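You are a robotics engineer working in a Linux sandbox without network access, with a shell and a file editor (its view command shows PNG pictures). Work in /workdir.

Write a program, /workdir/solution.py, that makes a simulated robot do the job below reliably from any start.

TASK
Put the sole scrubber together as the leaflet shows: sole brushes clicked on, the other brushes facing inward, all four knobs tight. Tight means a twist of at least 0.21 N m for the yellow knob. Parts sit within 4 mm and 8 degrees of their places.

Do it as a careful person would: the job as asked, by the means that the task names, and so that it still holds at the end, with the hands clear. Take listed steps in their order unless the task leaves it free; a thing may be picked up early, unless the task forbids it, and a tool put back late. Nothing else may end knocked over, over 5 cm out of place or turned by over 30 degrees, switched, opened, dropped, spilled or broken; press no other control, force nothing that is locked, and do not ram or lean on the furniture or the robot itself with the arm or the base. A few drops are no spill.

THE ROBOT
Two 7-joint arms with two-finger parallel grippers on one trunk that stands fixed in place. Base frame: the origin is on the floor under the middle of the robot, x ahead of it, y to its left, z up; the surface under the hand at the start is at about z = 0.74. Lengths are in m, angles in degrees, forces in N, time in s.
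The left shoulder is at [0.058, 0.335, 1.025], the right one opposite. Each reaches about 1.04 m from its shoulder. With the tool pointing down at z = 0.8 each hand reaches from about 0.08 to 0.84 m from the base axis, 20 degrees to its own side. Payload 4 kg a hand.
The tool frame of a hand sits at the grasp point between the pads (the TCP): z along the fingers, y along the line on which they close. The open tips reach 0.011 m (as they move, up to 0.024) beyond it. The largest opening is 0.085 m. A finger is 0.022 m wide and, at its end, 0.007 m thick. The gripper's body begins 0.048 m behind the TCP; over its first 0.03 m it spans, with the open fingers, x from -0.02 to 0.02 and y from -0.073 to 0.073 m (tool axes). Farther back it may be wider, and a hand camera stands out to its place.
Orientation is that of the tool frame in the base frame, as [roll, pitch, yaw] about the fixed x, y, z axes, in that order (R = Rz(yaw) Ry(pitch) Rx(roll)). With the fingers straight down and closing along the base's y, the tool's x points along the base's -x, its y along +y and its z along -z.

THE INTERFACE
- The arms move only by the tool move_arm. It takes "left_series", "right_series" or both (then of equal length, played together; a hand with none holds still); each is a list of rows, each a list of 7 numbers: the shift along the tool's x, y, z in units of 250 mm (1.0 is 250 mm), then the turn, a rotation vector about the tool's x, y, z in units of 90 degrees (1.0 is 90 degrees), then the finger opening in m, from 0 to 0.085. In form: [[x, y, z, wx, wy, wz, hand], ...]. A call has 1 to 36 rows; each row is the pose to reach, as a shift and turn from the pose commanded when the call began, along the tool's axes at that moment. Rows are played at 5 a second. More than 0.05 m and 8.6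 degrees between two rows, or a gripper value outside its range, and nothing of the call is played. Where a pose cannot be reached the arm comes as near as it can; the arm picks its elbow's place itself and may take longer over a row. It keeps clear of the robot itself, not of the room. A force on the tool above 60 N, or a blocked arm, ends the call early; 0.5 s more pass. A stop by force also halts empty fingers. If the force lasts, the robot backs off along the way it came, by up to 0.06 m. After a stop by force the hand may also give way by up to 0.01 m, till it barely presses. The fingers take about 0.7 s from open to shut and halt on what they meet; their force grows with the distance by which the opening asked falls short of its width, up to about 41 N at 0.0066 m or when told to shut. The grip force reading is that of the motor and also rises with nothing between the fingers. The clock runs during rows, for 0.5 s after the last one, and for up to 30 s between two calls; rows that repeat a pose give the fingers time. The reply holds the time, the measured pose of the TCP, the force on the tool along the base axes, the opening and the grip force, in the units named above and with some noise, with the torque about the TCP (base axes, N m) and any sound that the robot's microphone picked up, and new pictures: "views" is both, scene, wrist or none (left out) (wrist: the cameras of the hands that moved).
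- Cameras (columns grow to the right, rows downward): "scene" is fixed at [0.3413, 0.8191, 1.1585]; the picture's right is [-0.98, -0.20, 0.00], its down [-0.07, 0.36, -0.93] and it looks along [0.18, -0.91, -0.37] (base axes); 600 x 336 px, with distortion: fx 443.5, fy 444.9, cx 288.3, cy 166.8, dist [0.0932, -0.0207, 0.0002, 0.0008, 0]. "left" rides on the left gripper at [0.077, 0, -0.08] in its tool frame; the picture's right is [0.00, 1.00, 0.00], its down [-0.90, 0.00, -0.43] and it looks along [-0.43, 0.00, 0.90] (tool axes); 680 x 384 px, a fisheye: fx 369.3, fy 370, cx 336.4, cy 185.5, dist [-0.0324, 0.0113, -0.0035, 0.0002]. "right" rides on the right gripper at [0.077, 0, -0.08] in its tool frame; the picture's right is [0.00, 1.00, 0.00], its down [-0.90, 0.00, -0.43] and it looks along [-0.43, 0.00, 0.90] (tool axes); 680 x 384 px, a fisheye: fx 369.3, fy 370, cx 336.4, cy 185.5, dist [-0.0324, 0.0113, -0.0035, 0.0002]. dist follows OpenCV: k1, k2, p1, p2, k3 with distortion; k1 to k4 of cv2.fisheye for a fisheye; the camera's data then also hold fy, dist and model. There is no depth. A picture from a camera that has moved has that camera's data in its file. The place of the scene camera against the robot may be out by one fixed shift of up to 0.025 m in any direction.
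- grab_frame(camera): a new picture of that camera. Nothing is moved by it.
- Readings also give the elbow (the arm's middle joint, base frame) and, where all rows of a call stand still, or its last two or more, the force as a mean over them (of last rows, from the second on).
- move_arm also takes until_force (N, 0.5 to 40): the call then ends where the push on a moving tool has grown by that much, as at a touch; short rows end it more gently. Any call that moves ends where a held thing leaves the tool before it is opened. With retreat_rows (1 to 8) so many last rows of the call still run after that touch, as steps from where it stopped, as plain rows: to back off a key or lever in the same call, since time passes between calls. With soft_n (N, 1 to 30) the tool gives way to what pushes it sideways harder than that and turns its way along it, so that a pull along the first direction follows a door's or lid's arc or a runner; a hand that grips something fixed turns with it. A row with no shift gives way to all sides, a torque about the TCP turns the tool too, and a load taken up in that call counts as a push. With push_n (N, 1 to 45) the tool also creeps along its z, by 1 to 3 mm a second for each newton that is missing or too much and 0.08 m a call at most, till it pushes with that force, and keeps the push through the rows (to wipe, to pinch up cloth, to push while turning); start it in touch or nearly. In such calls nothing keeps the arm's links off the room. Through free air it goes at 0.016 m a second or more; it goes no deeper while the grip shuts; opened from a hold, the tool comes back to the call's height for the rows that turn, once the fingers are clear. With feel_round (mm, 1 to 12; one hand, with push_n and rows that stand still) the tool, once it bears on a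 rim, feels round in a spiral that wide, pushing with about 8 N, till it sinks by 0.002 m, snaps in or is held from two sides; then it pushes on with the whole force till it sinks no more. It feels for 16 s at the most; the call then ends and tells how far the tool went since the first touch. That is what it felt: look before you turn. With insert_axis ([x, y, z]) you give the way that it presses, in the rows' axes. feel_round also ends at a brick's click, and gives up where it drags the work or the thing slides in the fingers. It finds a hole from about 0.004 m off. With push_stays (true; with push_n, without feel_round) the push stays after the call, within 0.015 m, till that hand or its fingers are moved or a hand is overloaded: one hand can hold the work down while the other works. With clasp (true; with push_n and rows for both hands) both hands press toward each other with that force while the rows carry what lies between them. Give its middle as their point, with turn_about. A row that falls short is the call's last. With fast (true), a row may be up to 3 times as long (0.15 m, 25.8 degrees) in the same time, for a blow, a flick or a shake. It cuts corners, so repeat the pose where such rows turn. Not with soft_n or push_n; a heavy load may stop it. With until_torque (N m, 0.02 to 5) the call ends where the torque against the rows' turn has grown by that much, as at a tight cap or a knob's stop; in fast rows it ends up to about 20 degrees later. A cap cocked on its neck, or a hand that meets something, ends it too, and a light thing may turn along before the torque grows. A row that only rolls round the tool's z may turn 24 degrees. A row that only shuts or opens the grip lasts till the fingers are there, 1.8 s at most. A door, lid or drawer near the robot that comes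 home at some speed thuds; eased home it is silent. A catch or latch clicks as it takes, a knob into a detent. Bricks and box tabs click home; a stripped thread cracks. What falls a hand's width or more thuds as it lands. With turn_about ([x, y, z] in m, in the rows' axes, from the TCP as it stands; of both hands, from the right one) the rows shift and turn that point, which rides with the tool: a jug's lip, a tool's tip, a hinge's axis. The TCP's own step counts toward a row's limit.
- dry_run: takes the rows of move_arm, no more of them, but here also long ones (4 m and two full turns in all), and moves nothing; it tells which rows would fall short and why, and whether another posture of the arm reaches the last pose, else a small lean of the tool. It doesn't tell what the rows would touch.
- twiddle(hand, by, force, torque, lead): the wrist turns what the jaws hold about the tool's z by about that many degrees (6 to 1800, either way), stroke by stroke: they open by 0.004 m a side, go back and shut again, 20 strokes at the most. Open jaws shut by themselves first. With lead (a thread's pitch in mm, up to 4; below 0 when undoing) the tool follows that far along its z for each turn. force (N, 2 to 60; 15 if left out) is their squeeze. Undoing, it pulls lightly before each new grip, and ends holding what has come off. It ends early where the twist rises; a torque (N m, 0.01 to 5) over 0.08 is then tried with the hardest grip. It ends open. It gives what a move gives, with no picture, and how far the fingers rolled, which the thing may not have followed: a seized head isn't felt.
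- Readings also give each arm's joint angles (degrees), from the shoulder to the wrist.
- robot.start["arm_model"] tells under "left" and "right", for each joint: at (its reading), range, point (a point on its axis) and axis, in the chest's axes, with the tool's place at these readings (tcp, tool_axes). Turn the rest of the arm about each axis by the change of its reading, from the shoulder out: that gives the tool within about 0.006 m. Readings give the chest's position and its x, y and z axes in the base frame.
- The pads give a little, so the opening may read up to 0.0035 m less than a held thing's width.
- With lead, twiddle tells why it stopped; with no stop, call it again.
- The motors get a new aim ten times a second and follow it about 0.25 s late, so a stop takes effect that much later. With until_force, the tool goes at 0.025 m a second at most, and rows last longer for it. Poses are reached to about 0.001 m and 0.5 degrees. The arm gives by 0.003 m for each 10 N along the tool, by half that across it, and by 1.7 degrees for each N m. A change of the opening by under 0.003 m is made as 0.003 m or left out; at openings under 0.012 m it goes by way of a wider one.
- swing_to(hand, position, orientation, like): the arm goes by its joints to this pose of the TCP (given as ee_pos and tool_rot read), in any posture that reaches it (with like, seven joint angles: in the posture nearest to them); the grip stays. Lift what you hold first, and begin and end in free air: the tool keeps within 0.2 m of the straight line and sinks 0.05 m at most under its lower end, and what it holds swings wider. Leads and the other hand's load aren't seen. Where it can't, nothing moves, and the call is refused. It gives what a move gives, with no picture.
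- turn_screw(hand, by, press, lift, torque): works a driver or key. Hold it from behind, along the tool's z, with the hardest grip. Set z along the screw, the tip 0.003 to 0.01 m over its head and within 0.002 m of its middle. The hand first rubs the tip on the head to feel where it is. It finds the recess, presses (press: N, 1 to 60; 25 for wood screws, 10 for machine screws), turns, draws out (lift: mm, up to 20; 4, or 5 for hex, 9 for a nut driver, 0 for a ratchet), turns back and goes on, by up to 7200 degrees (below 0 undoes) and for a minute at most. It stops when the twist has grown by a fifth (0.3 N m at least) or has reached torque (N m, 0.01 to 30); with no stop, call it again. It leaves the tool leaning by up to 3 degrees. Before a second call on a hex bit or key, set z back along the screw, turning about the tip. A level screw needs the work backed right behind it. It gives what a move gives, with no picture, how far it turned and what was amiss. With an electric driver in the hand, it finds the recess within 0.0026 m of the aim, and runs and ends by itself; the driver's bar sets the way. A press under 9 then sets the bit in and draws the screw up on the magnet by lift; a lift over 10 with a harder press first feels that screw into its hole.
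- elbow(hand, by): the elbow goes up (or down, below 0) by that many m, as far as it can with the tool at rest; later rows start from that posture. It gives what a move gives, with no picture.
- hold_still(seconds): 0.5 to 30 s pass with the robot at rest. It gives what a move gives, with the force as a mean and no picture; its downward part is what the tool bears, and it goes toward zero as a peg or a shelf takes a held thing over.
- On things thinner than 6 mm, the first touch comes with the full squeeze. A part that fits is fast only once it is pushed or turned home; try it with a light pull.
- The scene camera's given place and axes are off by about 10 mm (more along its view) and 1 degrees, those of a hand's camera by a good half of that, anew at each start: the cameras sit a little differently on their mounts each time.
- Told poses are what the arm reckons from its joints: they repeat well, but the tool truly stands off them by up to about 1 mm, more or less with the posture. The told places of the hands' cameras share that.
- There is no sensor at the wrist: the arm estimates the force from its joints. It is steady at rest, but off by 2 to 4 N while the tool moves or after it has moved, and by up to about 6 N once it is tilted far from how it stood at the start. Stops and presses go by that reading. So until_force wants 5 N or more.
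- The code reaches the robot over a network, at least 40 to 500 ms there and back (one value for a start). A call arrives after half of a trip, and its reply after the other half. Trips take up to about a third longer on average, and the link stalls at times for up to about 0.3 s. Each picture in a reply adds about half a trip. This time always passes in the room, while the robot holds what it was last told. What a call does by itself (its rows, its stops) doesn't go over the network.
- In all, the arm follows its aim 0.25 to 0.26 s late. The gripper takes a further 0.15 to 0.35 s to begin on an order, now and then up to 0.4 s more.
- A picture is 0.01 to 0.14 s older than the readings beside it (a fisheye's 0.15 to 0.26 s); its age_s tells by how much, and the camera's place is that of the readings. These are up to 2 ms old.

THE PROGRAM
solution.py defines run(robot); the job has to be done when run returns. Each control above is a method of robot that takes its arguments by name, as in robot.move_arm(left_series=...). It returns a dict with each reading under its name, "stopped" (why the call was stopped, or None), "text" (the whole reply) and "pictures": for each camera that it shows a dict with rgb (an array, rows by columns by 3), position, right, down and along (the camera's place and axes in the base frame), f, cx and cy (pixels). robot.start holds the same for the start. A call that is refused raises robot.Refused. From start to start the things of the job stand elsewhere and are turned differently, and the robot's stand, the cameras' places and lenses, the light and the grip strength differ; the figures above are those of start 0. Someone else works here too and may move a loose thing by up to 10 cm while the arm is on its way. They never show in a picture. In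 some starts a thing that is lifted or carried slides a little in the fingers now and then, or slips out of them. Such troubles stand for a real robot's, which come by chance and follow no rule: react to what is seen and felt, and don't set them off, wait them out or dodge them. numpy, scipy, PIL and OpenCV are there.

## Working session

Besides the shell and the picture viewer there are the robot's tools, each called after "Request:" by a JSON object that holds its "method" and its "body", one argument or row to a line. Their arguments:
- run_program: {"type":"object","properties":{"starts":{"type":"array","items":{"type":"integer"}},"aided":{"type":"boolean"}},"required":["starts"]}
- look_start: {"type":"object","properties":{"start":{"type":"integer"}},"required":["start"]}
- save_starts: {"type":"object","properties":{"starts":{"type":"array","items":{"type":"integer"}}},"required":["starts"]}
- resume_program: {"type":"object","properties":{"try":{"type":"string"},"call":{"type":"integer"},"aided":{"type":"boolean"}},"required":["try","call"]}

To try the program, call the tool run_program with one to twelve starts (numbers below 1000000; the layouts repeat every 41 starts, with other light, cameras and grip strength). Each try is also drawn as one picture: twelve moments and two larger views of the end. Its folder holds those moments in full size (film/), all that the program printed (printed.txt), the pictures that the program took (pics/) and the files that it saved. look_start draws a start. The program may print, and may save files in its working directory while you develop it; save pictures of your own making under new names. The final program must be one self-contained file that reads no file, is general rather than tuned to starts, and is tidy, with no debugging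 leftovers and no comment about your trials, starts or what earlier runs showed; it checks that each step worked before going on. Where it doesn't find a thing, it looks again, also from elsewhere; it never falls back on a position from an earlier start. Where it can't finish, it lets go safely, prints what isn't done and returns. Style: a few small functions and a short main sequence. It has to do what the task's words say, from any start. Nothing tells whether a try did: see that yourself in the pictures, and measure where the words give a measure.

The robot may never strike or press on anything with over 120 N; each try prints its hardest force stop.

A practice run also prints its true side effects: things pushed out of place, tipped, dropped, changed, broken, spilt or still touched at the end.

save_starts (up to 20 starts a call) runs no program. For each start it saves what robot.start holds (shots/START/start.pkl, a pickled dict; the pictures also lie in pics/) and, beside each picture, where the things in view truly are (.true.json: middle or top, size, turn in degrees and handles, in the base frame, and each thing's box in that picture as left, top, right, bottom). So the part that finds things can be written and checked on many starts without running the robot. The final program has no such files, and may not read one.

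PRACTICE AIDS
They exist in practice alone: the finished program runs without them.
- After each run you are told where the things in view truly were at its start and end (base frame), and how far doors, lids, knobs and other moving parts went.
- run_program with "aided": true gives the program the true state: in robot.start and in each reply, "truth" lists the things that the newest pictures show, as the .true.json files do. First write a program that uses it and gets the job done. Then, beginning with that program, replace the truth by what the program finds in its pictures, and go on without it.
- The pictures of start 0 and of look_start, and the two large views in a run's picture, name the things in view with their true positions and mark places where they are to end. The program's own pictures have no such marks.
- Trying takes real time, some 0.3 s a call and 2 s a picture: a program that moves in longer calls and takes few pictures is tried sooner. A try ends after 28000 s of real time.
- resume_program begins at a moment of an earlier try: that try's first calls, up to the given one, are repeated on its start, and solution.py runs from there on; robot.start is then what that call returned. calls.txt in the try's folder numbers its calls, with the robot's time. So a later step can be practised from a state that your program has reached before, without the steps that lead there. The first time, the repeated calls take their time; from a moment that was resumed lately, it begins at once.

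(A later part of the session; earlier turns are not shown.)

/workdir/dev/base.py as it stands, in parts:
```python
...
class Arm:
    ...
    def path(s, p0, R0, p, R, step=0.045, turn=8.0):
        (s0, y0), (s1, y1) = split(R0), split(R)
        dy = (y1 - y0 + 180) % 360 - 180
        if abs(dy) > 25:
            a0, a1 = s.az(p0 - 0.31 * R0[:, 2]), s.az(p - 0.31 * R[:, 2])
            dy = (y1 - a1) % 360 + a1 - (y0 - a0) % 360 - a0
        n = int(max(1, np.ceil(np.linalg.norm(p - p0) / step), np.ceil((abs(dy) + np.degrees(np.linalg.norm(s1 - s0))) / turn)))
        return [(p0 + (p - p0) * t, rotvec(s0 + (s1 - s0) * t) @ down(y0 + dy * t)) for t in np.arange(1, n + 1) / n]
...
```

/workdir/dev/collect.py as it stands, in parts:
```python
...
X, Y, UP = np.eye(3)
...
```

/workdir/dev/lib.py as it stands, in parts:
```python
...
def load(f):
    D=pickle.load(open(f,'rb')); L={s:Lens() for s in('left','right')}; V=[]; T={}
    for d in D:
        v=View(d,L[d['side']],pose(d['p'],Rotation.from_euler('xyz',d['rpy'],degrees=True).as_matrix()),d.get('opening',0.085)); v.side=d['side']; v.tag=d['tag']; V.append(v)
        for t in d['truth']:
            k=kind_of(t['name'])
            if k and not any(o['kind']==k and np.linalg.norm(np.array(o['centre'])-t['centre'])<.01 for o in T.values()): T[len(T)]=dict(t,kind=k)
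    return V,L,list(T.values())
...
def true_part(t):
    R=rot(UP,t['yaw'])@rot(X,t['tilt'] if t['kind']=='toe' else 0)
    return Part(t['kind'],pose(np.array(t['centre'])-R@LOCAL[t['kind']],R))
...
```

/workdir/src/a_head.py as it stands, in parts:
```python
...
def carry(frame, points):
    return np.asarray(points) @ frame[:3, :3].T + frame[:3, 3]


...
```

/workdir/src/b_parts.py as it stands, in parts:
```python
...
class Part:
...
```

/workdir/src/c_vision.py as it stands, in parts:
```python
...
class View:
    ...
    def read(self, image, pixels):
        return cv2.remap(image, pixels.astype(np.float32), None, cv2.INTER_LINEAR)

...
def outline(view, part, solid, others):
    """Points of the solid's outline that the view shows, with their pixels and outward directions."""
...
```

```bash
cd /workdir && cat dev/lib.py dev/arm.py dev/base.py dev/t4.py dev/collect.py
```

```text
import glob,pickle,time,sys
exec(''.join(open(f).read() for f in sorted(glob.glob('/workdir/src/[a-c]_*.py'))))
np.set_printoptions(precision=4,suppress=True,linewidth=200)
NAMES={'base':'base','cream':'cream','black':'black','toe':'toe','sleeve':'sleeve','side':'side','knob':'knob'}
def kind_of(name):
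    for k in NAMES:
        if k in name: return k
def load(f):
    D=pickle.load(open(f,'rb')); L={s:Lens() for s in('left','right')}; V=[]; T={}
    for d in D:
        v=View(d,L[d['side']],pose(d['p'],Rotation.from_euler('xyz',d['rpy'],degrees=True).as_matrix()),d.get('opening',0.085)); v.side=d['side']; v.tag=d['tag']; V.append(v)
        for t in d['truth']:
            k=kind_of(t['name'])
            if k and not any(o['kind']==k and np.linalg.norm(np.array(o['centre'])-t['centre'])<.01 for o in T.values()): T[len(T)]=dict(t,kind=k)
    return V,L,list(T.values())
LOCAL={k:(lambda c:(c.min(0)+c.max(0))/2)(np.vstack([s.corners for s in m])) for k,m in MODELS.items()}
def true_part(t):
    R=rot(UP,t['yaw'])@rot(X,t['tilt'] if t['kind']=='toe' else 0)
    return Part(t['kind'],pose(np.array(t['centre'])-R@LOCAL[t['kind']],R))
def error(p,T):
    c=carry(p.frame,LOCAL[p.kind]); t=min([t for t in T if t['kind']==p.kind],key=lambda t:np.linalg.norm(t['centre']-c))
    tp=true_part(t); per=PERIOD.get(p.kind,360)
    dy=(heading(p.frame[:3,0])-t['yaw']+per/2)%per-per/2
    return (c-t['centre'])@rot(UP,t['yaw'])*1000, (0 if p.kind=='sleeve' else dy), np.degrees(np.arccos(min(1,p.frame[2,2])))-(t['tilt'] if p.kind=='toe' else 0)
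def overlay(v,parts,z=3,reach=4):
    im=cv2.resize(v.picture['rgb'][...,::-1],None,fx=z,fy=z,interpolation=cv2.INTER_CUBIC)
    im[cv2.resize(v.free,None,fx=z,fy=z)<.5]//=2
    for p in parts:
        P,N,M=edge_misses(v,p,parts,reach); U=v.pixels(P)
        for u,n,m in zip(U,N,M):
            cv2.circle(im,tuple(np.round((u+.5)*z-.5).astype(int)),1,(0,255,0) if abs(m)<1.5 else (0,0,255),-1)
    return im
import cv2
import numpy as np
from scipy.optimize import least_squares
from scipy.spatial.transform import Rotation

X, Y, UP = np.eye(3)

def rot(axis, degrees):
    return cv2.Rodrigues(np.asarray(axis, float) / np.linalg.norm(axis) * np.radians(degrees))[0]

def down(yaw, pitch=0.0):
    return rot(UP, yaw) @ np.diag([1.0, -1.0, -1.0]) @ rot(Y, pitch)

def wrap(d, period=360):
    return (d + period / 2) % period - period / 2

def joints(side, p, R):
    sg = 1 if side == 'right' else -1
    w = p - 0.31 * R[:, 2] - np.array([0.06, -0.335 * sg, 1.025]); d = np.linalg.norm(w); a, b = 0.421, 0.314
    az = np.arctan2(w[1], w[0]); q4 = np.arccos(np.clip((d * d - a * a - b * b) / (2 * a * b), -1, 1))
    q2 = np.arccos(w[2] / d) - np.arctan2(b * np.sin(q4), a + b * np.cos(q4))
    e = (Rotation.from_euler('ZY', [az, q2 + q4]).inv() * Rotation.from_matrix(R)).as_euler('ZYZ')
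    return wrap(np.degrees([sg * az, q2, 0, q4, -sg * e[0], e[1], -sg * (e[2] + np.pi)]))
import numpy as np, cv2, pickle
from scipy.spatial.transform import Rotation as Rot
from scipy.optimize import least_squares

UP = np.array([0.0, 0.0, 1.0])

def rot(axis, deg):
    a = np.asarray(axis, float)
    return cv2.Rodrigues(a / np.linalg.norm(a) * np.radians(deg))[0]

def rotvec(v):
    return cv2.Rodrigues(np.asarray(v, float))[0]

def down(yaw=180.0):
    return rot(UP, yaw) @ np.diag([-1.0, 1.0, -1.0])

def split(R):
    axis = np.cross(-UP, R[:, 2]); s = np.linalg.norm(axis)
    swing = axis / max(s, 1e-9) * np.arctan2(s, -R[2, 2])
    T = rotvec(-swing) @ R
    return swing, np.degrees(np.arctan2(-T[1, 0], -T[0, 0]))

class Kin:
    def __init__(s, model, chest):
        s.at = np.array(model['at']); s.lim = np.array(model['range'])
        s.pt = np.array(model['point']) + chest
        s.ax = np.array(model['axis']); s.ax /= np.linalg.norm(s.ax, axis=1)[:, None]
        s.tcp = np.array(model['tcp']) + chest; s.axes = np.array(model['tool_axes']).T
    def fk(s, q):
        R, t = np.eye(3), np.zeros(3); P = []; A = []
        for a, p, d in zip(s.ax, s.pt, np.radians(q - s.at)):
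            P.append(R @ p + t); A.append(R @ a)
            Q = rotvec(a * d); t = R @ (p - Q @ p) + t; R = R @ Q
        return R @ s.tcp + t, R @ s.axes, np.array(P), np.array(A)
    def ik(s, p, R, q0):
        q = np.array(q0, float)
        for _ in range(40):
            tp, tR, P, A = s.fk(q)
            e = np.r_[p - tp, 0.3 * cv2.Rodrigues(R @ tR.T)[0].ravel()]
            if np.linalg.norm(e) < 3e-4: break
            J = np.r_[np.cross(A, tp - P).T, 0.3 * A.T]; J[:, 2] = 0
            dq = np.degrees(J.T @ np.linalg.solve(J @ J.T + 1e-4 * np.eye(6), e))
            q += dq * min(1, 25 / np.abs(dq).max())
            q[3] = max(q[3], 3)
        q = (q + 180) % 360 - 180
        return q, np.linalg.norm(e)

class Arm:
    def __init__(s, robot, side, state):
        s.r, s.side, s.state = robot, side, state
        s.kin = Kin(MODEL[side], np.array([0, 0, 1.025]))
        s.w = min(0.085, state['r'][side + '_grip_width'])
        s.shoulder = np.array([0.06, 0.335 if side == 'left' else -0.335, 1.025])
    p = property(lambda s: np.array(s.state['r'][s.side + '_ee_pos'], float))
    R = property(lambda s: Rot.from_euler('xyz', s.state['r'][s.side + '_tool_rot'], degrees=True).as_matrix())
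    q = property(lambda s: np.array(s.state['r'][s.side + '_joint angles'], float))
    F = property(lambda s: np.array(s.state['r'][s.side + '_contact_force'], float))
    width = property(lambda s: s.state['r'][s.side + '_grip_width'])
    def az(s, p):
        d = p - s.shoulder
        return np.degrees(np.arctan2(d[1], d[0]))
    def ik(s, p, R):
        az = s.az(p - 0.31 * R[:, 2]); sg = 1 if s.side == 'right' else -1
        return s.kin.ik(np.array(p, float), R, [sg * az, 30, 0, 80, 0, 70, 0])
    def call(s, name, **kw):
        r = getattr(s.r, name)(**kw); s.state['r'] = {**s.state['r'], **r}
        return r
    def swing(s, p, R):
        q, e = s.ik(np.array(p), R)
        return s.call('swing_to', hand=s.side, position=[float(x) for x in p], orientation=Rot.from_matrix(R).as_euler('xyz', degrees=True).tolist(), like=q.tolist())
    def path(s, p0, R0, p, R, step=0.045, turn=8.0):
        (s0, y0), (s1, y1) = split(R0), split(R)
        dy = (y1 - y0 + 180) % 360 - 180
        if abs(dy) > 25:
            a0, a1 = s.az(p0 - 0.31 * R0[:, 2]), s.az(p - 0.31 * R[:, 2])
            dy = (y1 - a1) % 360 + a1 - (y0 - a0) % 360 - a0
        n = int(max(1, np.ceil(np.linalg.norm(p - p0) / step), np.ceil((abs(dy) + np.degrees(np.linalg.norm(s1 - s0))) / turn)))
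        return [(p0 + (p - p0) * t, rotvec(s0 + (s1 - s0) * t) @ down(y0 + dy * t)) for t in np.arange(1, n + 1) / n]
    def play(s, poses, hold=0, **kw):
        poses = [tuple(x) + ((s.w,) if len(x) == 2 else ()) for x in poses]
        poses += [poses[-1]] * hold
        while poses:
            p0, R0 = s.p, s.R
            rows = []; prev = np.zeros(3)
            for p, R, w in poses[:20] if len(poses) > 36 else poses:
                rv = Rot.from_matrix(R0.T @ R).as_rotvec(degrees=True)
                if np.linalg.norm(rv) > 165 and rows: break
                rows.append([*map(float, R0.T @ (p - p0) / 0.25), *map(float, rv / 90), float(w)])
            poses = poses[len(rows):]
            r = s.call('move_arm', **{s.side + '_series': rows}, **kw); s.w = rows[-1][6]
            if r['stopped']: break
        return r
    def go(s, p=None, R=None, w=None, step=0.04, turn=7.0, hold=1, **kw):
        p = s.p if p is None else np.array(p, float); R = s.R if R is None else R
        if w is not None: s.w = w
        return s.play(s.path(s.p, s.R, p, R, step, turn), hold, **kw)
    def look(s):
        r = s.r.grab_frame(camera=s.side)
        s.state['truth'] = r.get('truth')
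        pic = r['pictures'][s.side]
        PICS.append(dict(pic, side=s.side, p=s.p, R=s.R, truth=r.get('truth'), width=s.width))
        return PICS[-1]
PICS = []
CAM = np.array([0.077, 0, -0.08]); ALONG = np.array([-0.43, 0, 0.903])
def brief(A, r, tag=''):
    print(tag, r['time_s'], r[A.side + '_ee_pos'], r[A.side + '_tool_rot'], 'F', r[A.side + '_contact_force'], 'T', r[A.side + '_ft_torque'], 'w', r[A.side + '_grip_width'], r[A.side + '_finger_force'], 'q', np.round(r[A.side + '_joint angles']).astype(int).tolist(), (r['stopped'] or '')[8:90],
          [l[:150] for l in r['text'].split('\n') if not l.startswith(('stop', 'time_s', 'left_', 'right_', 'chest', 'left joints', 'right joints'))])
MODEL = {'left': {'at': [-24.38, 38.35, -73.44, 80.54, 36.54, 87.46, 133.19], 'range': [[-175.0, 175.0], [-126.0, 126.0], [-175.0, 175.0], [2.0, 145.0], [-175.0, 175.0], [-117.0, 117.0], [-175.0, 175.0]], 'point': [[0.06, 0.33, -0.1284], [0.0578, 0.3349, 0.0], [0.1741, 0.3946, 0.165], [0.2893, 0.4449, 0.3337], [0.4283, 0.2895, 0.328], [0.5006, 0.2122, 0.3232], [0.5003, 0.2123, 0.1558]], 'axis': [[0.0, 0.0, -1.0], [-0.4128, 0.9108, 0.0], [0.5652, 0.2562, 0.7842], [0.567, 0.5699, -0.5948], [0.684, -0.7281, -0.0456], [0.7288, 0.6847, 0.0], [-0.0009, 0.001, -1.0]], 'slides': [False, False, False, False, False, False, False], 'tcp': [0.5002, 0.2124, 0.0137], 'tool_axes': [[-1.0, -0.0004, 0.0009], [-0.0004, 1.0, 0.001], [-0.0009, 0.001, -1.0]]}, 'right': {'at': [11.49, 18.51, -25.04, 70.98, 7.77, 92.1, 144.84], 'range': [[-175.0, 175.0], [-126.0, 126.0], [-175.0, 175.0], [2.0, 145.0], [-175.0, 175.0], [-117.0, 117.0], [-175.0, 175.0]], 'point': [[0.06, -0.33, -0.1284], [0.0611, -0.3353, 0.0], [0.1278, -0.3282, 0.1995], [0.1896, -0.3098, 0.3998], [0.3564, -0.1849, 0.4084], [0.4429, -0.1239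, 0.4124], [0.4429, -0.1238, 0.2449]], 'axis': [[0.0, 0.0, 1.0], [-0.1992, 0.98, 0.0], [-0.3112, -0.0632, -0.9483], [-0.5737, 0.808, 0.1344], [-0.8177, -0.5745, -0.0371], [-0.5748, 0.8183, -0.0007], [-0.0008, 0.0002, 1.0]], 'slides': [False, False, False, False, False, False, False], 'tcp': [0.4431, -0.1238, 0.1029], 'tool_axes': [[-1.0, 0.0013, -0.0008], [0.0013, 1.0, -0.0002], [0.0008, -0.0002, -1.0]]}}

def reach(w):
    return 0.024 - 0.057 * (1 - np.sqrt(1 - ((w / 2 - 0.0055) / 0.057) ** 2))
def truth(st, name, near):
    T = [t for t in st['truth'] if t['name'] == name]
    return min(T, key=lambda t: np.linalg.norm(np.array(t['centre'][:2]) - near[:2]))
def tell(A, *names):
    A.look()
    for t in A.state['truth']:
        if any(n in t['name'] for n in names): print('   truth', t['name'], t['centre'], t['yaw'], t.get('tilt'), t['foot_top_z'])
def setup(robot):
    st = {'r': robot.start, 'truth': robot.start.get('truth')}
    return st, Arm(robot, 'left', st), Arm(robot, 'right', st)
def still(A, n=3, **kw):
    r = A.call('move_arm', **{A.side + '_series': [[0, 0, 0, 0, 0, 0, A.w]] * n}, **kw)
    return r
def grip(A, w, n=1):
    A.w = w
    return still(A, n)
exec(open('dev/lib.py').read())
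ims=[]
for f in ['data/s13.pkl','data/s3.pkl']:
    V,L,T=load(f); parts=[true_part(t) for t in T]
    for side in L:
        S=[v for v in V if v.side==side]
        for p in parts: p.freedom=np.zeros((6,0))
        t0=time.time(); fit([p for p in parts if p.kind in('base','knob','sleeve')],S,(),L[side],(14,10,7,4,3,3)); print(f,side,L[side].offset*1000,time.time()-t0)
    ims+=[overlay(V[i],parts,1.5) for i in (1,2,-3,5)]
cv2.imwrite('dev/a.png',np.vstack([np.hstack(ims[i:i+2]) for i in range(0,6,2)]))
import cv2
import numpy as np
from scipy.optimize import least_squares
from scipy.spatial.transform import Rotation

X, Y, UP = np.eye(3)

def rot(axis, degrees):
    return cv2.Rodrigues(np.asarray(axis, float) / np.linalg.norm(axis) * np.radians(degrees))[0]

def down(yaw, pitch=0.0):
    return rot(UP, yaw) @ np.diag([1.0, -1.0, -1.0]) @ rot(Y, pitch)

def wrap(d, period=360):
    return (d + period / 2) % period - period / 2

def joints(side, p, R):
    sg = 1 if side == 'right' else -1
    w = p - 0.31 * R[:, 2] - np.array([0.06, -0.335 * sg, 1.025]); d = np.linalg.norm(w); a, b = 0.421, 0.314
    az = np.arctan2(w[1], w[0]); q4 = np.arccos(np.clip((d * d - a * a - b * b) / (2 * a * b), -1, 1))
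    q2 = np.arccos(w[2] / d) - np.arctan2(b * np.sin(q4), a + b * np.cos(q4))
    e = (Rotation.from_euler('ZY', [az, q2 + q4]).inv() * Rotation.from_matrix(R)).as_euler('ZYZ')
    return wrap(np.degrees([sg * az, q2, 0, q4, -sg * e[0], e[1], -sg * (e[2] + np.pi)]))
import pickle, time
def run(robot):
    out = []; last = []
    def swing(side, p, R):
        p = np.array(p, float); q = joints(side, p, R)
        r = robot.swing_to(hand=side, position=p.tolist(), orientation=Rotation.from_matrix(R).as_euler('xyz', degrees=True).tolist(), like=q.tolist())
        last[:] = r[side + '_ee_pos'], r[side + '_tool_rot']
        if r['stopped']: print(r['stopped'])
        return r
    def look(side, tag):
        r = robot.grab_frame(camera=side)
        out.append(dict(r['pictures'][side], side=side, truth=r['truth'], tag=tag, p=last[0], rpy=last[1]))
    park = lambda side, s: swing(side, [0.36, s * 0.5, 1.1], down(s * 30))
    park('right', -1)
    for side, s in (('left', 1), ('right', -1)):
        for x, y, z, yaw, pitch in ((0.47, 0.25, 1.06, 0, 25), (0.66, 0.25, 1.06, 0, 25), (0.62, 0.04, 1.0, -90, 20), (0.56, 0.0, 1.02, 75, 10)):
            swing(side, [x, s * y, z], down(s * yaw, pitch)); look(side, 'survey')
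        things = {}
        for o in out:
            for t in o['truth']: things[t['name'], tuple(t['centre'])] = t
        seen = set()
        for (name, c), t in things.items():
            if name in seen or s * c[1] < 0 or not any(k in name for k in ('brush', 'sleeve', 'knob')): continue
            seen.add(name)
            for pitch in (0, 10, 20, 30, 40):
                R = down(0, pitch); p = np.array(c) - 0.17 * R[:, 2]
                if joints(side, p, R)[3] > 25: break
            swing(side, p, R); look(side, name)
        park(side, s)
    pickle.dump(out, open('pics.pkl', 'wb'))
```

```bash
cd /workdir && cat > dev/t5.py <<'E'
exec(open('dev/lib.py').read())
V,L,T=load('data/s13.pkl')
for t in T: print(t)
print([ (v.side,v.tag) for v in V])
print({k:v for k,v in V[0].picture.items() if k not in ('rgb','truth')})
E
python dev/t5.py
```

```text
{'name': 'scrubber base', 'centre': [0.641, -0.085, 0.792], 'size': [0.225, 0.22, 0.104], 'yaw': -87.0, 'tilt': 0, 'foot_top_z': [0.74, 0.844], 'kind': 'base'}
{'name': 'red toe brush', 'centre': [0.595, 0.089, 0.757], 'size': [0.09, 0.032, 0.085], 'yaw': 7.0, 'tilt': 92, 'foot_top_z': [0.74, 0.775], 'kind': 'toe'}
{'name': 'blue side brush', 'centre': [0.715, -0.258, 0.76], 'size': [0.05, 0.148, 0.04], 'yaw': -80.0, 'tilt': 1, 'foot_top_z': [0.74, 0.78], 'kind': 'side'}
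{'name': 'blue side brush', 'centre': [0.708, -0.398, 0.76], 'size': [0.05, 0.148, 0.04], 'yaw': 173.0, 'tilt': 1, 'foot_top_z': [0.74, 0.78], 'kind': 'side'}
{'name': 'spacer sleeve', 'centre': [0.523, 0.25, 0.759], 'size': [0.021, 0.02, 0.039], 'yaw': 174.0, 'tilt': 0, 'foot_top_z': [0.74, 0.779], 'kind': 'sleeve'}
{'name': 'spacer sleeve', 'centre': [0.483, 0.03, 0.759], 'size': [0.021, 0.02, 0.039], 'yaw': 6.0, 'tilt': 0, 'foot_top_z': [0.74, 0.779], 'kind': 'sleeve'}
{'name': 'spacer sleeve', 'centre': [0.513, -0.375, 0.759], 'size': [0.021, 0.02, 0.039], 'yaw': -57.0, 'tilt': 0, 'foot_top_z': [0.74, 0.779], 'kind': 'sleeve'}
{'name': 'spacer sleeve', 'centre': [0.455, 0.204, 0.759], 'size': [0.021, 0.02, 0.039], 'yaw': -41.0, 'tilt': 0, 'foot_top_z': [0.74, 0.779], 'kind': 'sleeve'}
{'name': 'black sole brush', 'centre': [0.757, 0.093, 0.758], 'size': [0.028, 0.15, 0.036], 'yaw': -77.0, 'tilt': 0, 'foot_top_z': [0.74, 0.776], 'kind': 'black'}
{'name': 'cream sole brush', 'centre': [0.767, 0.214, 0.758], 'size': [0.028, 0.15, 0.036], 'yaw': -80.0, 'tilt': 0, 'foot_top_z': [0.74, 0.776], 'kind': 'cream'}
{'name': 'black sole brush', 'centre': [0.688, 0.155, 0.758], 'size': [0.028, 0.15, 0.036], 'yaw': -88.0, 'tilt': 0, 'foot_top_z': [0.74, 0.776], 'kind': 'black'}
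{'name': 'yellow knob', 'centre': [0.64, 0.242, 0.75], 'size': [0.033, 0.029, 0.02], 'yaw': -20.0, 'tilt': 0, 'foot_top_z': [0.74, 0.76], 'kind': 'knob'}
{'name': 'yellow knob', 'centre': [0.461, -0.117, 0.75], 'size': [0.033, 0.029, 0.02], 'yaw': -89.0, 'tilt': 0, 'foot_top_z': [0.74, 0.76], 'kind': 'knob'}
{'name': 'yellow knob', 'centre': [0.427, -0.319, 0.75], 'size': [0.033, 0.029, 0.02], 'yaw': 113.0, 'tilt': 0, 'foot_top_z': [0.74, 0.76], 'kind': 'knob'}
{'name': 'yellow knob', 'centre': [0.493, -0.256, 0.75], 'size': [0.033, 0.029, 0.02], 'yaw': -164.0, 'tilt': 0, 'foot_top_z': [0.74, 0.76], 'kind': 'knob'}
[('left', 'survey'), ('left', 'survey'), ('left', 'survey'), ('left', 'survey'), ('left', 'red toe brush'), ('left', 'spacer sleeve'), ('left', 'black sole brush'), ('left', 'cream sole brush'), ('left', 'yellow knob'), ('right', 'survey'), ('right', 'survey'), ('right', 'survey'), ('right', 'survey'), ('right', 'blue side brush'), ('right', 'spacer sleeve'), ('right', 'yellow knob')]
{'position': array([0.5067, 0.2492, 1.1649]), 'right': array([-0.0038, -1.    , -0.0049]), 'down': array([-0.9999,  0.0037,  0.0092]), 'along': array([-0.0092,  0.005 , -0.9999]), 'f': 369.3, 'cx': 336.4, 'cy': 185.5, 'fy': 370.0, 'dist': array([-0.0324,  0.0113, -0.0035,  0.0002]), 'model': 'fisheye', 'age_s': 0.167, 'side': 'left', 'tag': 'survey', 'p': [0.4703, 0.2499, 1.0599], 'rpy': [-179.6, -24.9, -0.3]}
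```

View /workdir/dev/a.png

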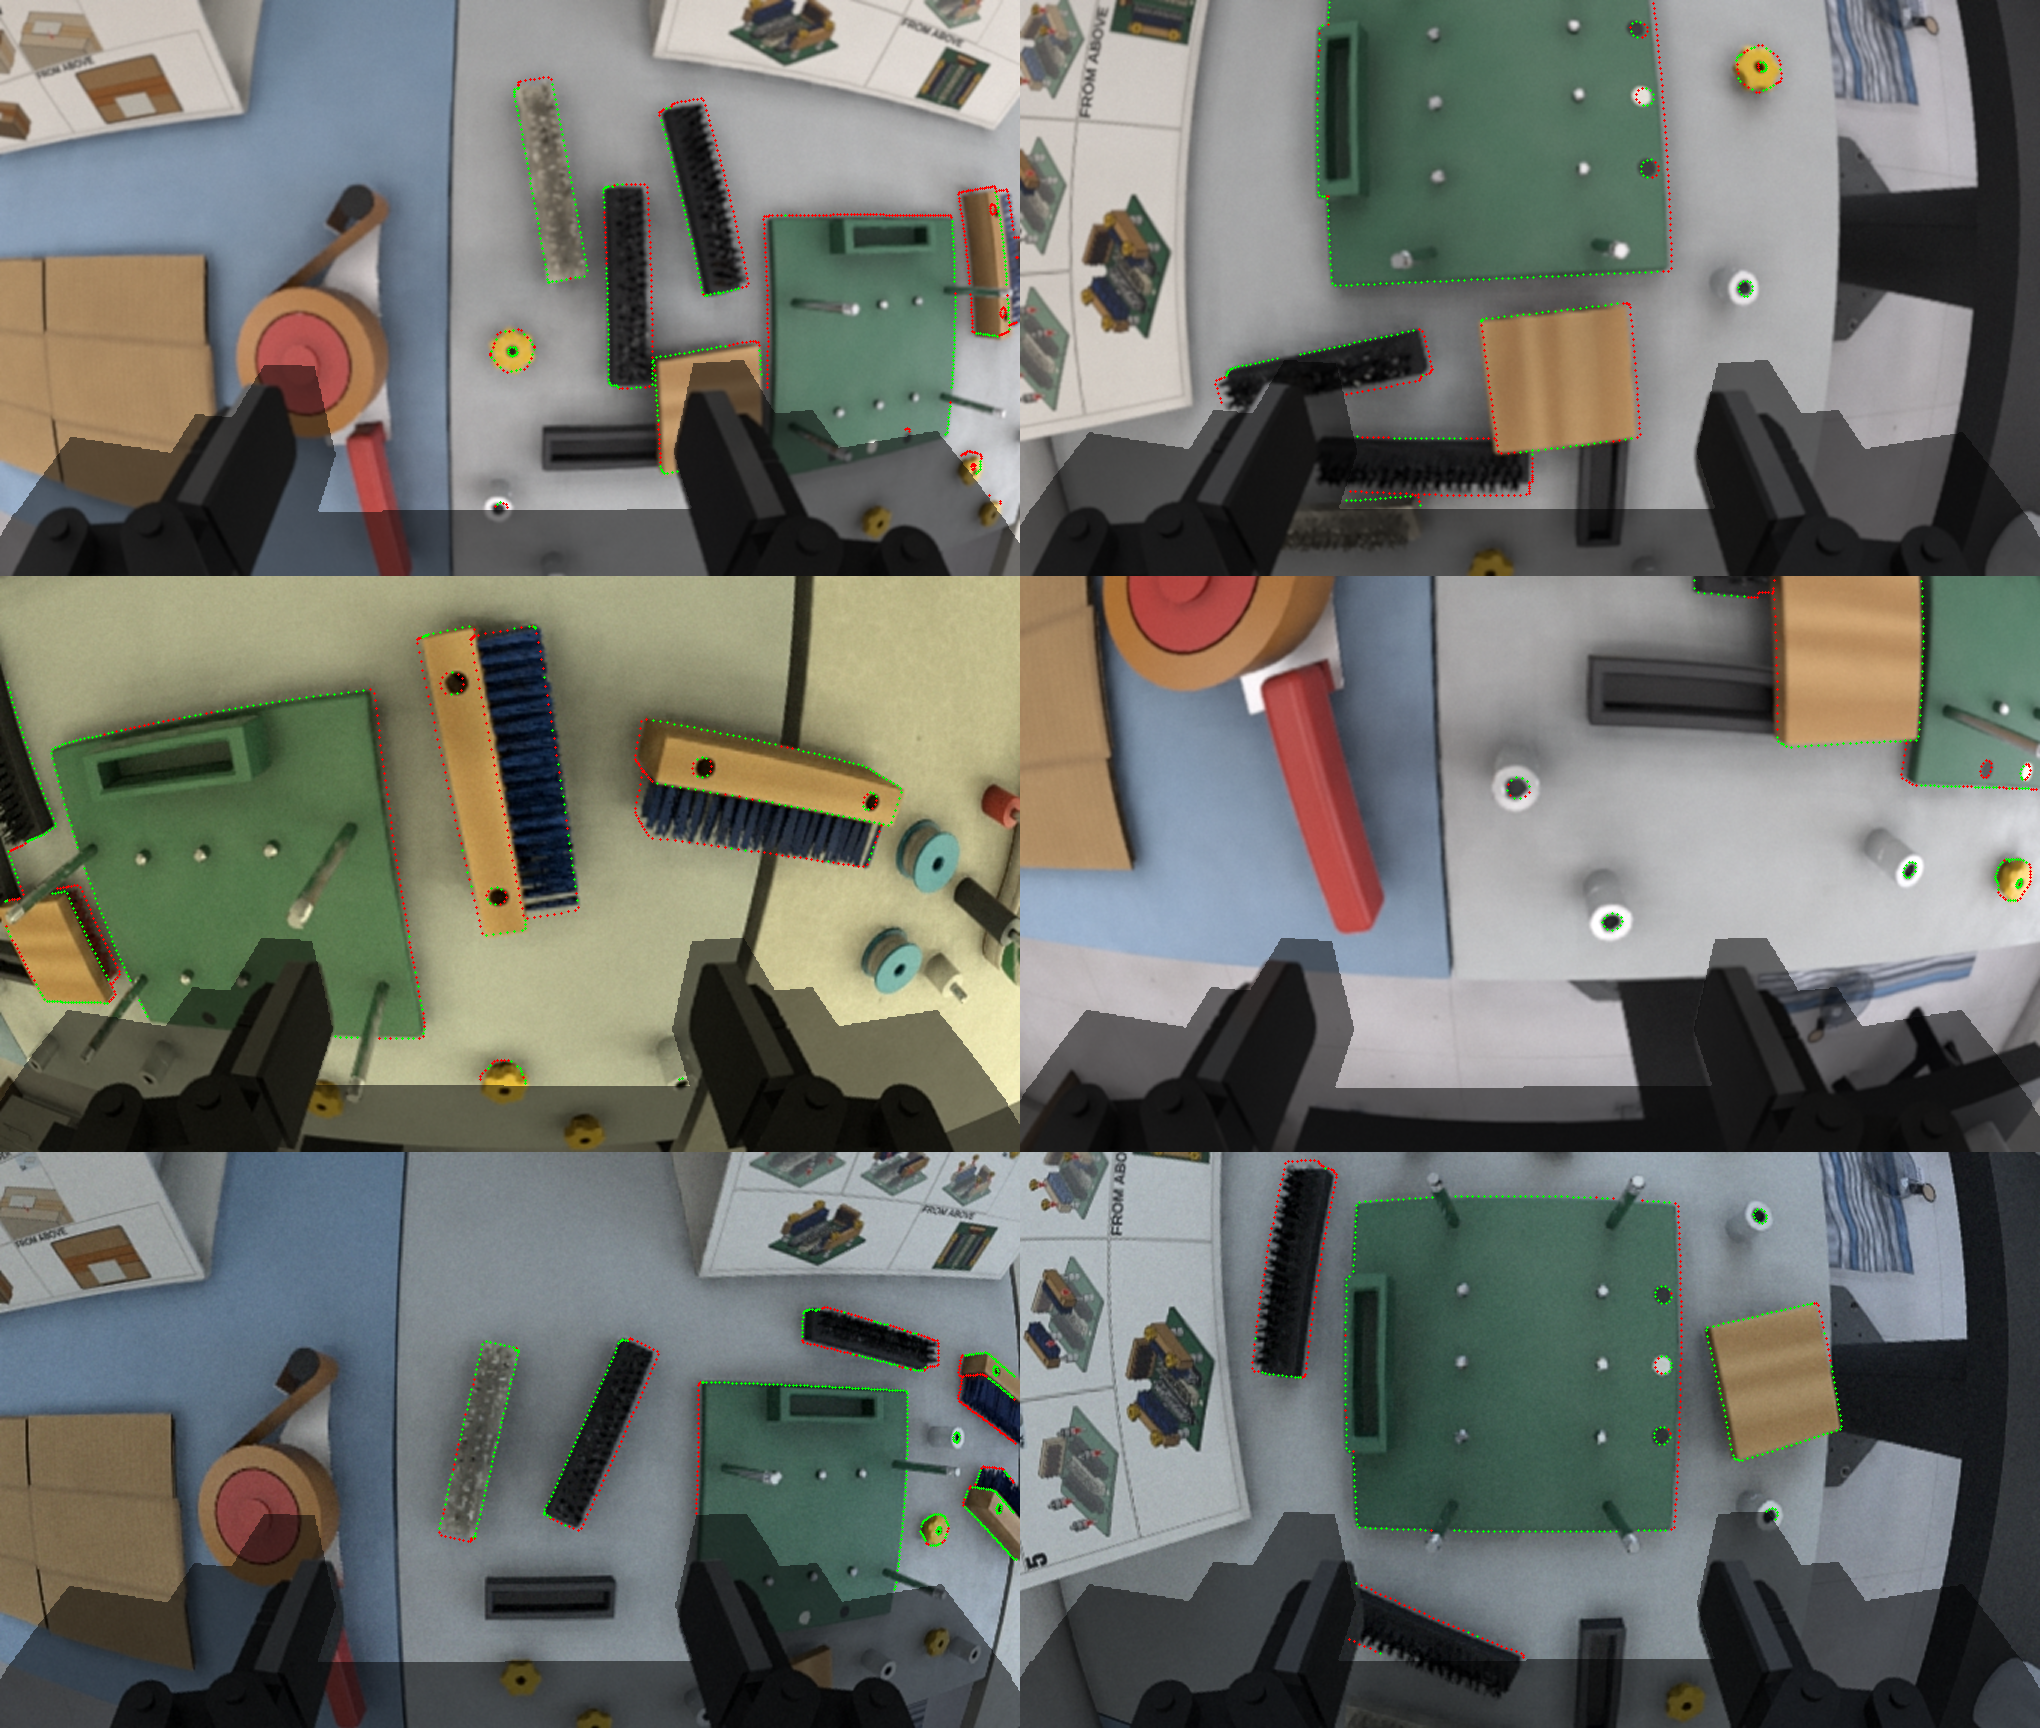

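```bash
cd /workdir && cat > dev/ba2.py <<'E'
exec(open('dev/lib.py').read())
import scipy.sparse as sp, scipy.sparse.linalg as spl
FILES=sorted(glob.glob('data/s*.pkl'))
LP=int(sys.argv[1]) if len(sys.argv)>1 else 10
SOL=[(k,i) for k in MODELS for i,s in enumerate(MODELS[k]) if s.colour]
COLS=sorted({MODELS[k][i].colour for k,i in SOL})
import os
def gather(f):
    V,L,T=load(f); parts=[true_part(t) for t in T]
    for side in L:
        S=[v for v in V if v.side==side]
        for p in parts: p.freedom=np.zeros((6,0))
        fit([p for p in parts if p.kind in('base','knob','sleeve')],S,parts,L[side],(14,10,7,4))
    for p in parts: p.freedom=np.eye(6) if p.kind=='toe' else ON_TABLE
    fit(parts,V,parts,None,(5,4))
    obs=[]
    for v in V:
        for ip,p in enumerate(parts):
            for i,s in enumerate(p.solids):
                if not s.colour: continue
                q=Part(p.kind,p.frame); 
                P,U,N=outline(v,p,s,parts)
                if not len(P): continue
                steps=np.arange(-7,7.25,.5); reach=5
                profile=v.read(v.colours[s.colour],U[:,None]+N[:,None]*steps[:,None])
                total=np.cumsum(profile,1); drop=(2*total[:,4:-4]-total[:,:-8]-total[:,8:])/4; places=steps[4:-4]+.25
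                best=np.argmax(drop-.2*abs(places)/reach,1); near=np.maximum(drop,0)**4*(abs(places-places[best,None])<1.6)+1e-12
                m=(near*places).sum(1)/near.sum(1); g=drop.max(1)>.35
                loc=(carry(np.linalg.inv(p.frame),P)-s.middle)/np.maximum(s.half,1e-6)*(s.half>0)
                for a,b,c in zip(loc[g],(U+N*m[:,None])[g],N[g]):
                    obs.append([v.side=='right',ip,SOL.index((p.kind,i)),COLS.index(s.colour),*a,*b,*c,*v.picture['position'],*v.told.ravel(),v.picture['f'],v.picture['fy'],v.picture['cx'],v.picture['cy'],*v.picture['dist'],V.index(v)])
    return np.array(obs),[L['left'].offset,L['right'].offset],[(p.kind,p.frame,true_part(t).frame) for p,t in zip(parts,T)]
if not os.path.exists('dev/obs.pkl') or len(sys.argv)>2: pickle.dump([gather(f) for f in FILES],open('dev/obs.pkl','wb'))
G=pickle.load(open('dev/obs.pkl','rb'))
O=[];lens=[];PT=[]
for o,l,p in G:
    o=o.copy(); o[:,0]+=len(lens); o[:,1]+=len(PT); O.append(o); lens+=[np.r_[x,0,0,0,0] for x in l]; PT+=p
O=np.vstack(O); li,pi,si,ci=O[:,:4].astype(int).T; loc=O[:,4:7]; meas=O[:,7:9]; N=O[:,9:11]; pos=O[:,11:14]; told=O[:,14:23].reshape(-1,3,3); K=O[:,23:31]
lens=np.array(lens); F=np.array([p[1] for p in PT]); FT=np.array([p[2] for p in PT]); pp=np.zeros((len(PT),6))
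dims=np.array([np.r_[MODELS[k][i].half,MODELS[k][i].middle-UP*MODELS[k][i].half[2]] for k,i in SOL]); d0=dims.copy(); bias=np.zeros((len(COLS),1))
print(len(O), np.unique(K,axis=0))
def res(lens,pp,dims,bias):
    d=dims[si]; P=d[:,3:]+UP*d[:,2:3]+loc*d[:,:3]
    R=Rotation.from_rotvec(pp[:,3:]).as_matrix()@F[:,:3,:3]; t=F[:,:3,3]+pp[:,:3]
    W=np.einsum('nij,nj->ni',R[pi],P)+t[pi]
    c=np.einsum('nji,nj->ni',told,W-pos)-lens[li,:3]
    c=np.einsum('nji,nj->ni',Rotation.from_rotvec(lens[:,3:6]).as_matrix()[li],c)
    r=np.hypot(c[:,0],c[:,1]); a=np.arctan2(r,c[:,2]); a2=a*a
    s=a*(1+a2*(K[:,4]+lens[li,9]+a2*(K[:,5]+a2*(K[:,6]+a2*K[:,7]))))/r
    u=c[:,:2]*s[:,None]*K[:,:2]*(1+lens[li,6:7])+K[:,2:4]+lens[li,7:9]*370
    return ((u-meas)*N).sum(1)+bias[ci,0]*370
params=[lens,pp,dims,bias]; idx=[li,pi,si,ci]
prior=[np.tile(np.r_[.02,.02,.02,.03,.03,.03,[.03,.02,.02,.02][:LP-6],[1e-7]*(10-LP)],(len(lens),1)),
       np.array([[.01]*3+[.1]*3 if p[0]=='toe' else [.01,.01,1e-7,1e-7,1e-7,.1] for p in PT]),
       np.array([[.001,.001,.0005 if MODELS[k][i].half[2] else 1e-7,*([.001]*2 if i>0 and k!='knob' and (k,i) not in(('sleeve',1),('cream',1),('black',1)) or k=='side' else [1e-7]*2),.001 if (i>0 or k=='knob') and k!='toe' and (k,i)!=('base',1) else 1e-7] for k,i in SOL]),np.full((len(COLS),1),.003)]
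zero=[0*lens,0*pp,d0,0*bias]
for it in range(6):
    r=res(*params); w=1/(1+(r/.8)**2)*.2
    B=[]
    for b,(P,I) in enumerate(zip(params,idx)):
        cols=[]
        for j in range(P.shape[1]):
            Q=P.copy(); Q[:,j]+=1e-6; a=list(params); a[b]=Q; cols.append((res(*a)-r)/1e-6)
        B.append(sp.csr_matrix((np.array(cols).T.ravel(),(np.repeat(np.arange(len(r)),P.shape[1]),(I[:,None]*P.shape[1]+np.arange(P.shape[1])).ravel())),shape=(len(r),P.size)))
    J=sp.hstack(B).tocsr(); pr=np.concatenate([1/p.ravel()**2 for p in prior]); x=np.concatenate([(p-z).ravel() for p,z in zip(params,zero)])
    st=spl.spsolve((J.T@sp.diags(w)@J+sp.diags(pr)).tocsc(),-J.T@(w*r)-pr*x); k=0
    for P in params: P+=st[k:k+P.size].reshape(P.shape); k+=P.size
    print(it,np.median(abs(r)),np.mean(np.log1p((r/.8)**2)))
np.set_printoptions(precision=1)
print(lens*1000)
for (k,i),d,e in zip(SOL,dims,d0): print(k,i,MODELS[k][i].colour,'size',d[:3]*2000,'foot',d[3:]*1000,'was',e[:3]*2000,e[3:]*1000,'med',np.median(abs(r[si==SOL.index((k,i))])).round(2),(si==SOL.index((k,i))).sum())
print(dict(zip(COLS,(bias[:,0]*370).round(2))))
E=(F[:,:3,3]+pp[:,:3]-FT[:,:3,3])*1000
for k in MODELS:
    m=np.array([p[0]==k for p in PT]); El=np.einsum('nji,nj->ni',FT[m][:,:3,:3],E[m]); print(k,'world mean',E[m].mean(0),'sd',E[m].std(0),'local mean',El.mean(0))
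E
time python dev/ba2.py 6 1 | grep -v '^ *\[' | head -12; python dev/ba2.py 7 | sed -n 7p;  python dev/ba2.py 10
```

```text
103385 [[369.3    370.     336.4    185.5     -0.0324   0.0113  -0.0035   0.0002]]
0 0.8480442302799928 1.0124459168969184
1 0.45958850270812174 0.6012686996888164
2 0.42611793949956783 0.5435287051264928
3 0.4216731372102617 0.5274117932147706
4 0.42069902451570185 0.5215569325636229
5 0.4193679748134909 0.5190697758910646
base 0 green size [223.9 219.6  12.6] foot [-0. -0.  0.] was [225. 220.  14.] [0. 0. 0.] med 0.39 23706
base 1 green size [111.7  26.7  38.8] foot [ 0.2 93.3 -0. ] was [110.  26.  40.] [ 0. 93.  0.] med 0.27 1985
base 2 hole size [11.2 11.3 -0. ] foot [-47.  -97.9  13.5] was [12. 12.  0.] [-47. -98.  14.] med 0.27 1452
base 3 hole size [11.2 11.3 -0. ] foot [ 47.1 -97.9  13.6] was [12. 12.  0.] [ 47. -98.  14.] med 0.29 1433
base 4 pale size [12.7 12.7 -0. ] foot [  0.1 -97.9  13.5] was [12. 12.  0.] [  0. -98.  14.] med 0.27 1539
5 0.4185979744517697 0.5168898217690097
103385 [[369.3    370.     336.4    185.5     -0.0324   0.0113  -0.0035   0.0002]]
0 0.8480442302799928 1.0124459168969184
1 0.44818559479042097 0.5906319544981352
2 0.41509342029333196 0.5322336671517798
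3 0.409237990428597 0.5159028532375246
4 0.40794709596868867 0.5099707034077428
5 0.4077069383195695 0.5074274721008831
[[ -4.9  -1.3  -5.8  -0.5  -5.7  -6.3  -1.7  -3.    7.7   1.6]
 [  2.3   1.7  -0.3   0.3  -2.9  -4.2  -1.4  -4.3  -5.9  -3.8]
 [  6.2  -1.3   3.5  -2.1  -6.1  -7.    3.3   1.3   0.2  -3.8]
 [ -0.9  -4.2  -4.5  -6.8  -5.9  -6.5   1.7  -3.7  -1.8  -2. ]
 [  0.2  -2.8  -2.    0.4   1.5   1.1  -0.1   5.5  -0.8  -0.9]
 [ -0.8  -2.9  12.7  -3.2   1.8  -6.   -1.   -7.   -0.2  -3.7]
 [ -0.3  -0.1  -6.4  -0.2   7.4 -14.4   3.1   1.4   1.8  -3.2]
 [ -1.3  -1.2  -5.3   2.1   8.    7.2   3.6   0.1   0.5  -3.4]
 [  2.6  -0.8   3.1  -6.8   0.2   4.4   3.7   1.3   1.1  -3.8]
 [  3.   -4.6  16.3  -0.    5.3  -2.1   4.3   4.4  -0.4  -3.3]
 [ -3.4 -10.7 -12.2 -12.8  12.   -1.2   6.3   5.7   1.4  -3.4]
 [ -0.9  -2.5 -19.4  -4.2   1.2  -8.4   3.5  -3.7  -1.2  -4.3]
 [  4.9   6.9  -8.6   3.5 -15.9   0.3   2.5   1.   -5.6  -4. ]
 [ -1.4   5.   -1.8   3.   13.3   5.4   0.8   5.7  -3.   -3.2]
 [ -0.6  -2.    0.3 -14.3   8.7  -7.9   1.7  -0.7  -2.9  -1. ]
 [  6.3  -6.9   2.2 -12.4   9.1  -4.    3.    8.5  -4.   -2.5]
 [  0.6  -1.8  -0.2  -4.2  10.   -6.1   1.    0.6  -2.2  -4. ]
 [  0.6   0.6   5.1 -15.7  -7.  -15.1   5.   -6.1   1.3  -5. ]
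 [  1.5   6.2   3.5  -4.4  11.2  -2.7   2.1  -1.6  -0.2  -0.1]
 [  1.   -0.9   1.   -5.6   3.3   8.4   0.2   2.1  -3.4  -1.8]
 [ -3.3  -4.3  -4.1  -8.6   7.1   6.3   2.3  -0.3  -3.8  -0.6]
 [ -1.5  -0.5  10.2  -3.7  -2.5  -3.1   7.8   2.5  -2.2  -6.7]]
base 0 green size [223.9 219.6  12.5] foot [-0. -0.  0.] was [225. 220.  14.] [0. 0. 0.] med 0.36 23706
base 1 green size [111.7  26.6  38.7] foot [ 0.1 93.3 -0. ] was [110.  26.  40.] [ 0. 93.  0.] med 0.28 1985
base 2 hole size [11.3 11.3 -0. ] foot [-47.  -97.9  13.4] was [12. 12.  0.] [-47. -98.  14.] med 0.28 1452
base 3 hole size [11.3 11.3 -0. ] foot [ 47.1 -97.9  13.4] was [12. 12.  0.] [ 47. -98.  14.] med 0.29 1433
base 4 pale size [12.7 12.7 -0. ] foot [  0.1 -97.9  13.3] was [12. 12.  0.] [  0. -98.  14.] med 0.27 1539
cream 0 cream size [ 29.8 150.7  14.4] foot [-0. -0.  0.] was [ 28. 150.  14.] [0. 0. 0.] med 0.38 3565
cream 1 cream size [ 25.  145.6  18.4] foot [ 0.   0.  10.4] was [ 24. 146.  22.] [ 0.  0. 14.] med 0.92 1695
black 0 black size [ 28.  148.6  12.9] foot [ 0.  0. -0.] was [ 28. 150.  14.] [0. 0. 0.] med 0.31 10149
black 1 black size [ 21.5 142.1  18.7] foot [-0.  -0.  10.7] was [ 24. 146.  22.] [ 0.  0. 14.] med 0.88 5777
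toe 0 wood size [89.6 13.9 84.9] foot [ 0. -0. -0.] was [90. 12. 85.] [0. 0. 0.] med 0.41 8934
toe 1 red size [76.2 18.3 37.7] foot [ -0.2 -15.5  42. ] was [80. 20. 38.] [  0. -16.  42.] med 0.62 1128
sleeve 1 bore size [11.1 11.1 -0. ] foot [-0.   0.  38.1] was [10. 10.  0.] [ 0.  0. 39.] med 0.29 4078
side 0 wood size [ 22.2 147.2  38.9] foot [-14.2  -0.1   0. ] was [ 22. 148.  40.] [-14.   0.   0.] med 0.31 10904
side 1 blue size [ 27.3 137.3  31.1] foot [11.1  0.4  4. ] was [ 28. 138.  34.] [11.  0.  3.] med 0.58 7215
side 2 hole size [10.6 10.7 -0. ] foot [-13.9 -52.1  39.4] was [10. 10.  0.] [-14. -52.  40.] med 0.24 1409
side 3 hole size [10.5 10.4 -0. ] foot [-14.   51.8  39.4] was [10. 10.  0.] [-14.  52.  40.] med 0.25 1134
knob 0 yellow size [33.6 33.6 12.3] foot [-0.  -0.   6.9] was [33. 33. 11.] [0. 0. 9.] med 1.16 11400
knob 1 yellow size [21.9 22.4  9. ] foot [ 0.  -0.  -0.4] was [20. 20.  9.] [0. 0. 0.] med 0.37 1881
knob 2 hole size [ 9.  9. -0.] foot [-0.   0.  19.2] was [7. 7. 0.] [ 0.  0. 20.] med 0.28 4001
{'black': np.float64(0.0), 'blue': np.float64(-1.49), 'bore': np.float64(-0.49), 'cream': np.float64(-0.57), 'green': np.float64(-0.81), 'hole': np.float64(-0.21), 'pale': np.float64(0.65), 'red': np.float64(-1.52), 'wood': np.float64(-0.4), 'yellow': np.float64(-0.78)}
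base world mean [-0. -0.  0.] sd [0.5 0.6 0. ] local mean [0.1 0.1 0. ]
cream world mean [ 0.   0.6 -0. ] sd [0.5 0.8 0. ] local mean [-0.3  0.  -0. ]
black world mean [ 0.2  0.3 -0. ] sd [0.5 0.8 0. ] local mean [-0.3  0.1 -0. ]
toe world mean [ 0.2  0.3 -1.6] sd [0.9 0.5 0.7] local mean [ 0.  -1.6 -0.1]
sleeve world mean [ 0.3 -0.2 -0. ] sd [0.6 0.7 0. ] local mean [-0.1  0.  -0. ]
side world mean [ 0.5 -0.3  0. ] sd [0.6 0.8 0. ] local mean [0.2 0.5 0. ]
knob world mean [ 0.   0.1 -0. ] sd [0.7 0.7 0. ] local mean [-0.1  0.1 -0. ]
real	1m20.774s
user	1m19.077s
sys	0m1.573s
```

```bash
cd /workdir
cat > dev/t6.py <<'E'
exec(open('dev/lib.py').read())
ims=[]
for r in ('008','009'):
    D=pickle.load(open(f'runs/{r}_start21/pics.pkl','rb'))
    for d in D:
        print(r,d['side'],d['p'],d['width'])
        if d['width']<.06: ims.append(d['rgb'][...,::-1])
ims=ims[:9]
while len(ims)%3: ims.append(ims[0]*0)
cv2.imwrite('dev/a.png',np.vstack([np.hstack(ims[i:i+3]) for i in range(0,len(ims),3)]))
ims=[]
for s in (7,23,14):
    D=pickle.load(open(f'data/s{s}.pkl','rb'))
    print([t for d in D for t in d['truth'] if 'toe' in t['name']][0])
    ims.append(np.hstack([d['rgb'][...,::-1] for d in [D[2],D[3]]+[d for d in D if 'toe' in d['tag']]]))
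cv2.imwrite('dev/b.png',np.vstack(ims))
print({t['name'] for d in D for t in d['truth']})
E
python dev/t6.py; cat dev/truth.py
```

```text
008 left [0.5049 0.1649 0.9198] 0.0605
008 left [0.5041 0.1649 0.9493] 0.0319
008 left [ 0.6616 -0.0705  0.9499] 0.0319
008 left [ 0.6603 -0.0697  0.8755] 0.0319
008 left [ 0.6621 -0.0696  0.8379] 0.0319
008 left [ 0.6695 -0.0644  0.932 ] 0.0548
008 right [ 0.5133 -0.1643  0.9003] 0.02
008 right [ 0.5142 -0.1646  0.8202] 0.02
008 right [ 0.5138 -0.1648  0.921 ] 0.04
008 right [ 0.62   -0.1646  0.9002] 0.02
008 right [ 0.6185 -0.1644  0.82  ] 0.02
008 right [ 0.6177 -0.1643  0.921 ] 0.04
009 right [ 0.5676 -0.1511  0.8905] 0.0499
009 right [ 0.5677 -0.1511  0.8683] 0.0499
009 right [ 0.568  -0.1511  0.9687] 0.07
009 right [ 0.5141 -0.1639  0.8855] 0.0284
009 right [ 0.5152 -0.1642  0.8712] 0.0284
009 right [ 0.5149 -0.1642  0.87  ] 0.0429
009 right [ 0.5147 -0.1643  0.8688] 0.0429
009 right [ 0.5138 -0.1644  0.8675] 0.0429
009 right [ 0.5139 -0.1642  0.8663] 0.0429
009 right [ 0.5141 -0.1641  0.8648] 0.0429
{'name': 'red toe brush', 'centre': [0.546, 0.068, 0.756], 'size': [0.09, 0.032, 0.085], 'yaw': -1.0, 'tilt': 65, 'foot_top_z': [0.724, 0.789]}
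{'name': 'red toe brush', 'centre': [0.588, 0.211, 0.77], 'size': [0.09, 0.032, 0.085], 'yaw': 112.0, 'tilt': 42, 'foot_top_z': [0.728, 0.813]}
{'name': 'red toe brush', 'centre': [0.583, 0.353, 0.758], 'size': [0.09, 0.032, 0.085], 'yaw': -108.0, 'tilt': 92, 'foot_top_z': [0.74, 0.775]}
{'black sole brush', 'blue side brush', 'spacer sleeve', 'sole scrubber leaflet', 'red toe brush', 'red tape gun', 'short white post', 'scrubber base', 'yellow knob', 'lace spool', 'cream sole brush'}
import json,glob
def things(s):
    out=[]
    for c in ('scene','right','left'):
        for t in json.load(open(f'/workdir/shots/{s}/pics/000_{c}.true.json'))['things']:
            if not any(o['name']==t['name'] and o['centre']==t['centre'] for o in out): out.append(t)
    return out
if __name__=='__main__':
    for name in ('scrubber base','red toe brush'):
        print(name)
        for s in range(30):
            for t in things(s):
                if t['name']==name: print(s,t['centre'],t['size'],t['yaw'],t['tilt'],t['foot_top_z'],{k:v for k,v in t.items() if k not in('name','centre','size','yaw','tilt','foot_top_z','box')})
    import numpy as np,collections
    D=collections.defaultdict(list)
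    for s in range(30):
        for t in things(s): D[t['name']].append(t['centre']+[t.get('tilt',-1)])
    for k,v in D.items():
        v=np.array(v); print(k,len(v),v.min(0),v.max(0))
```

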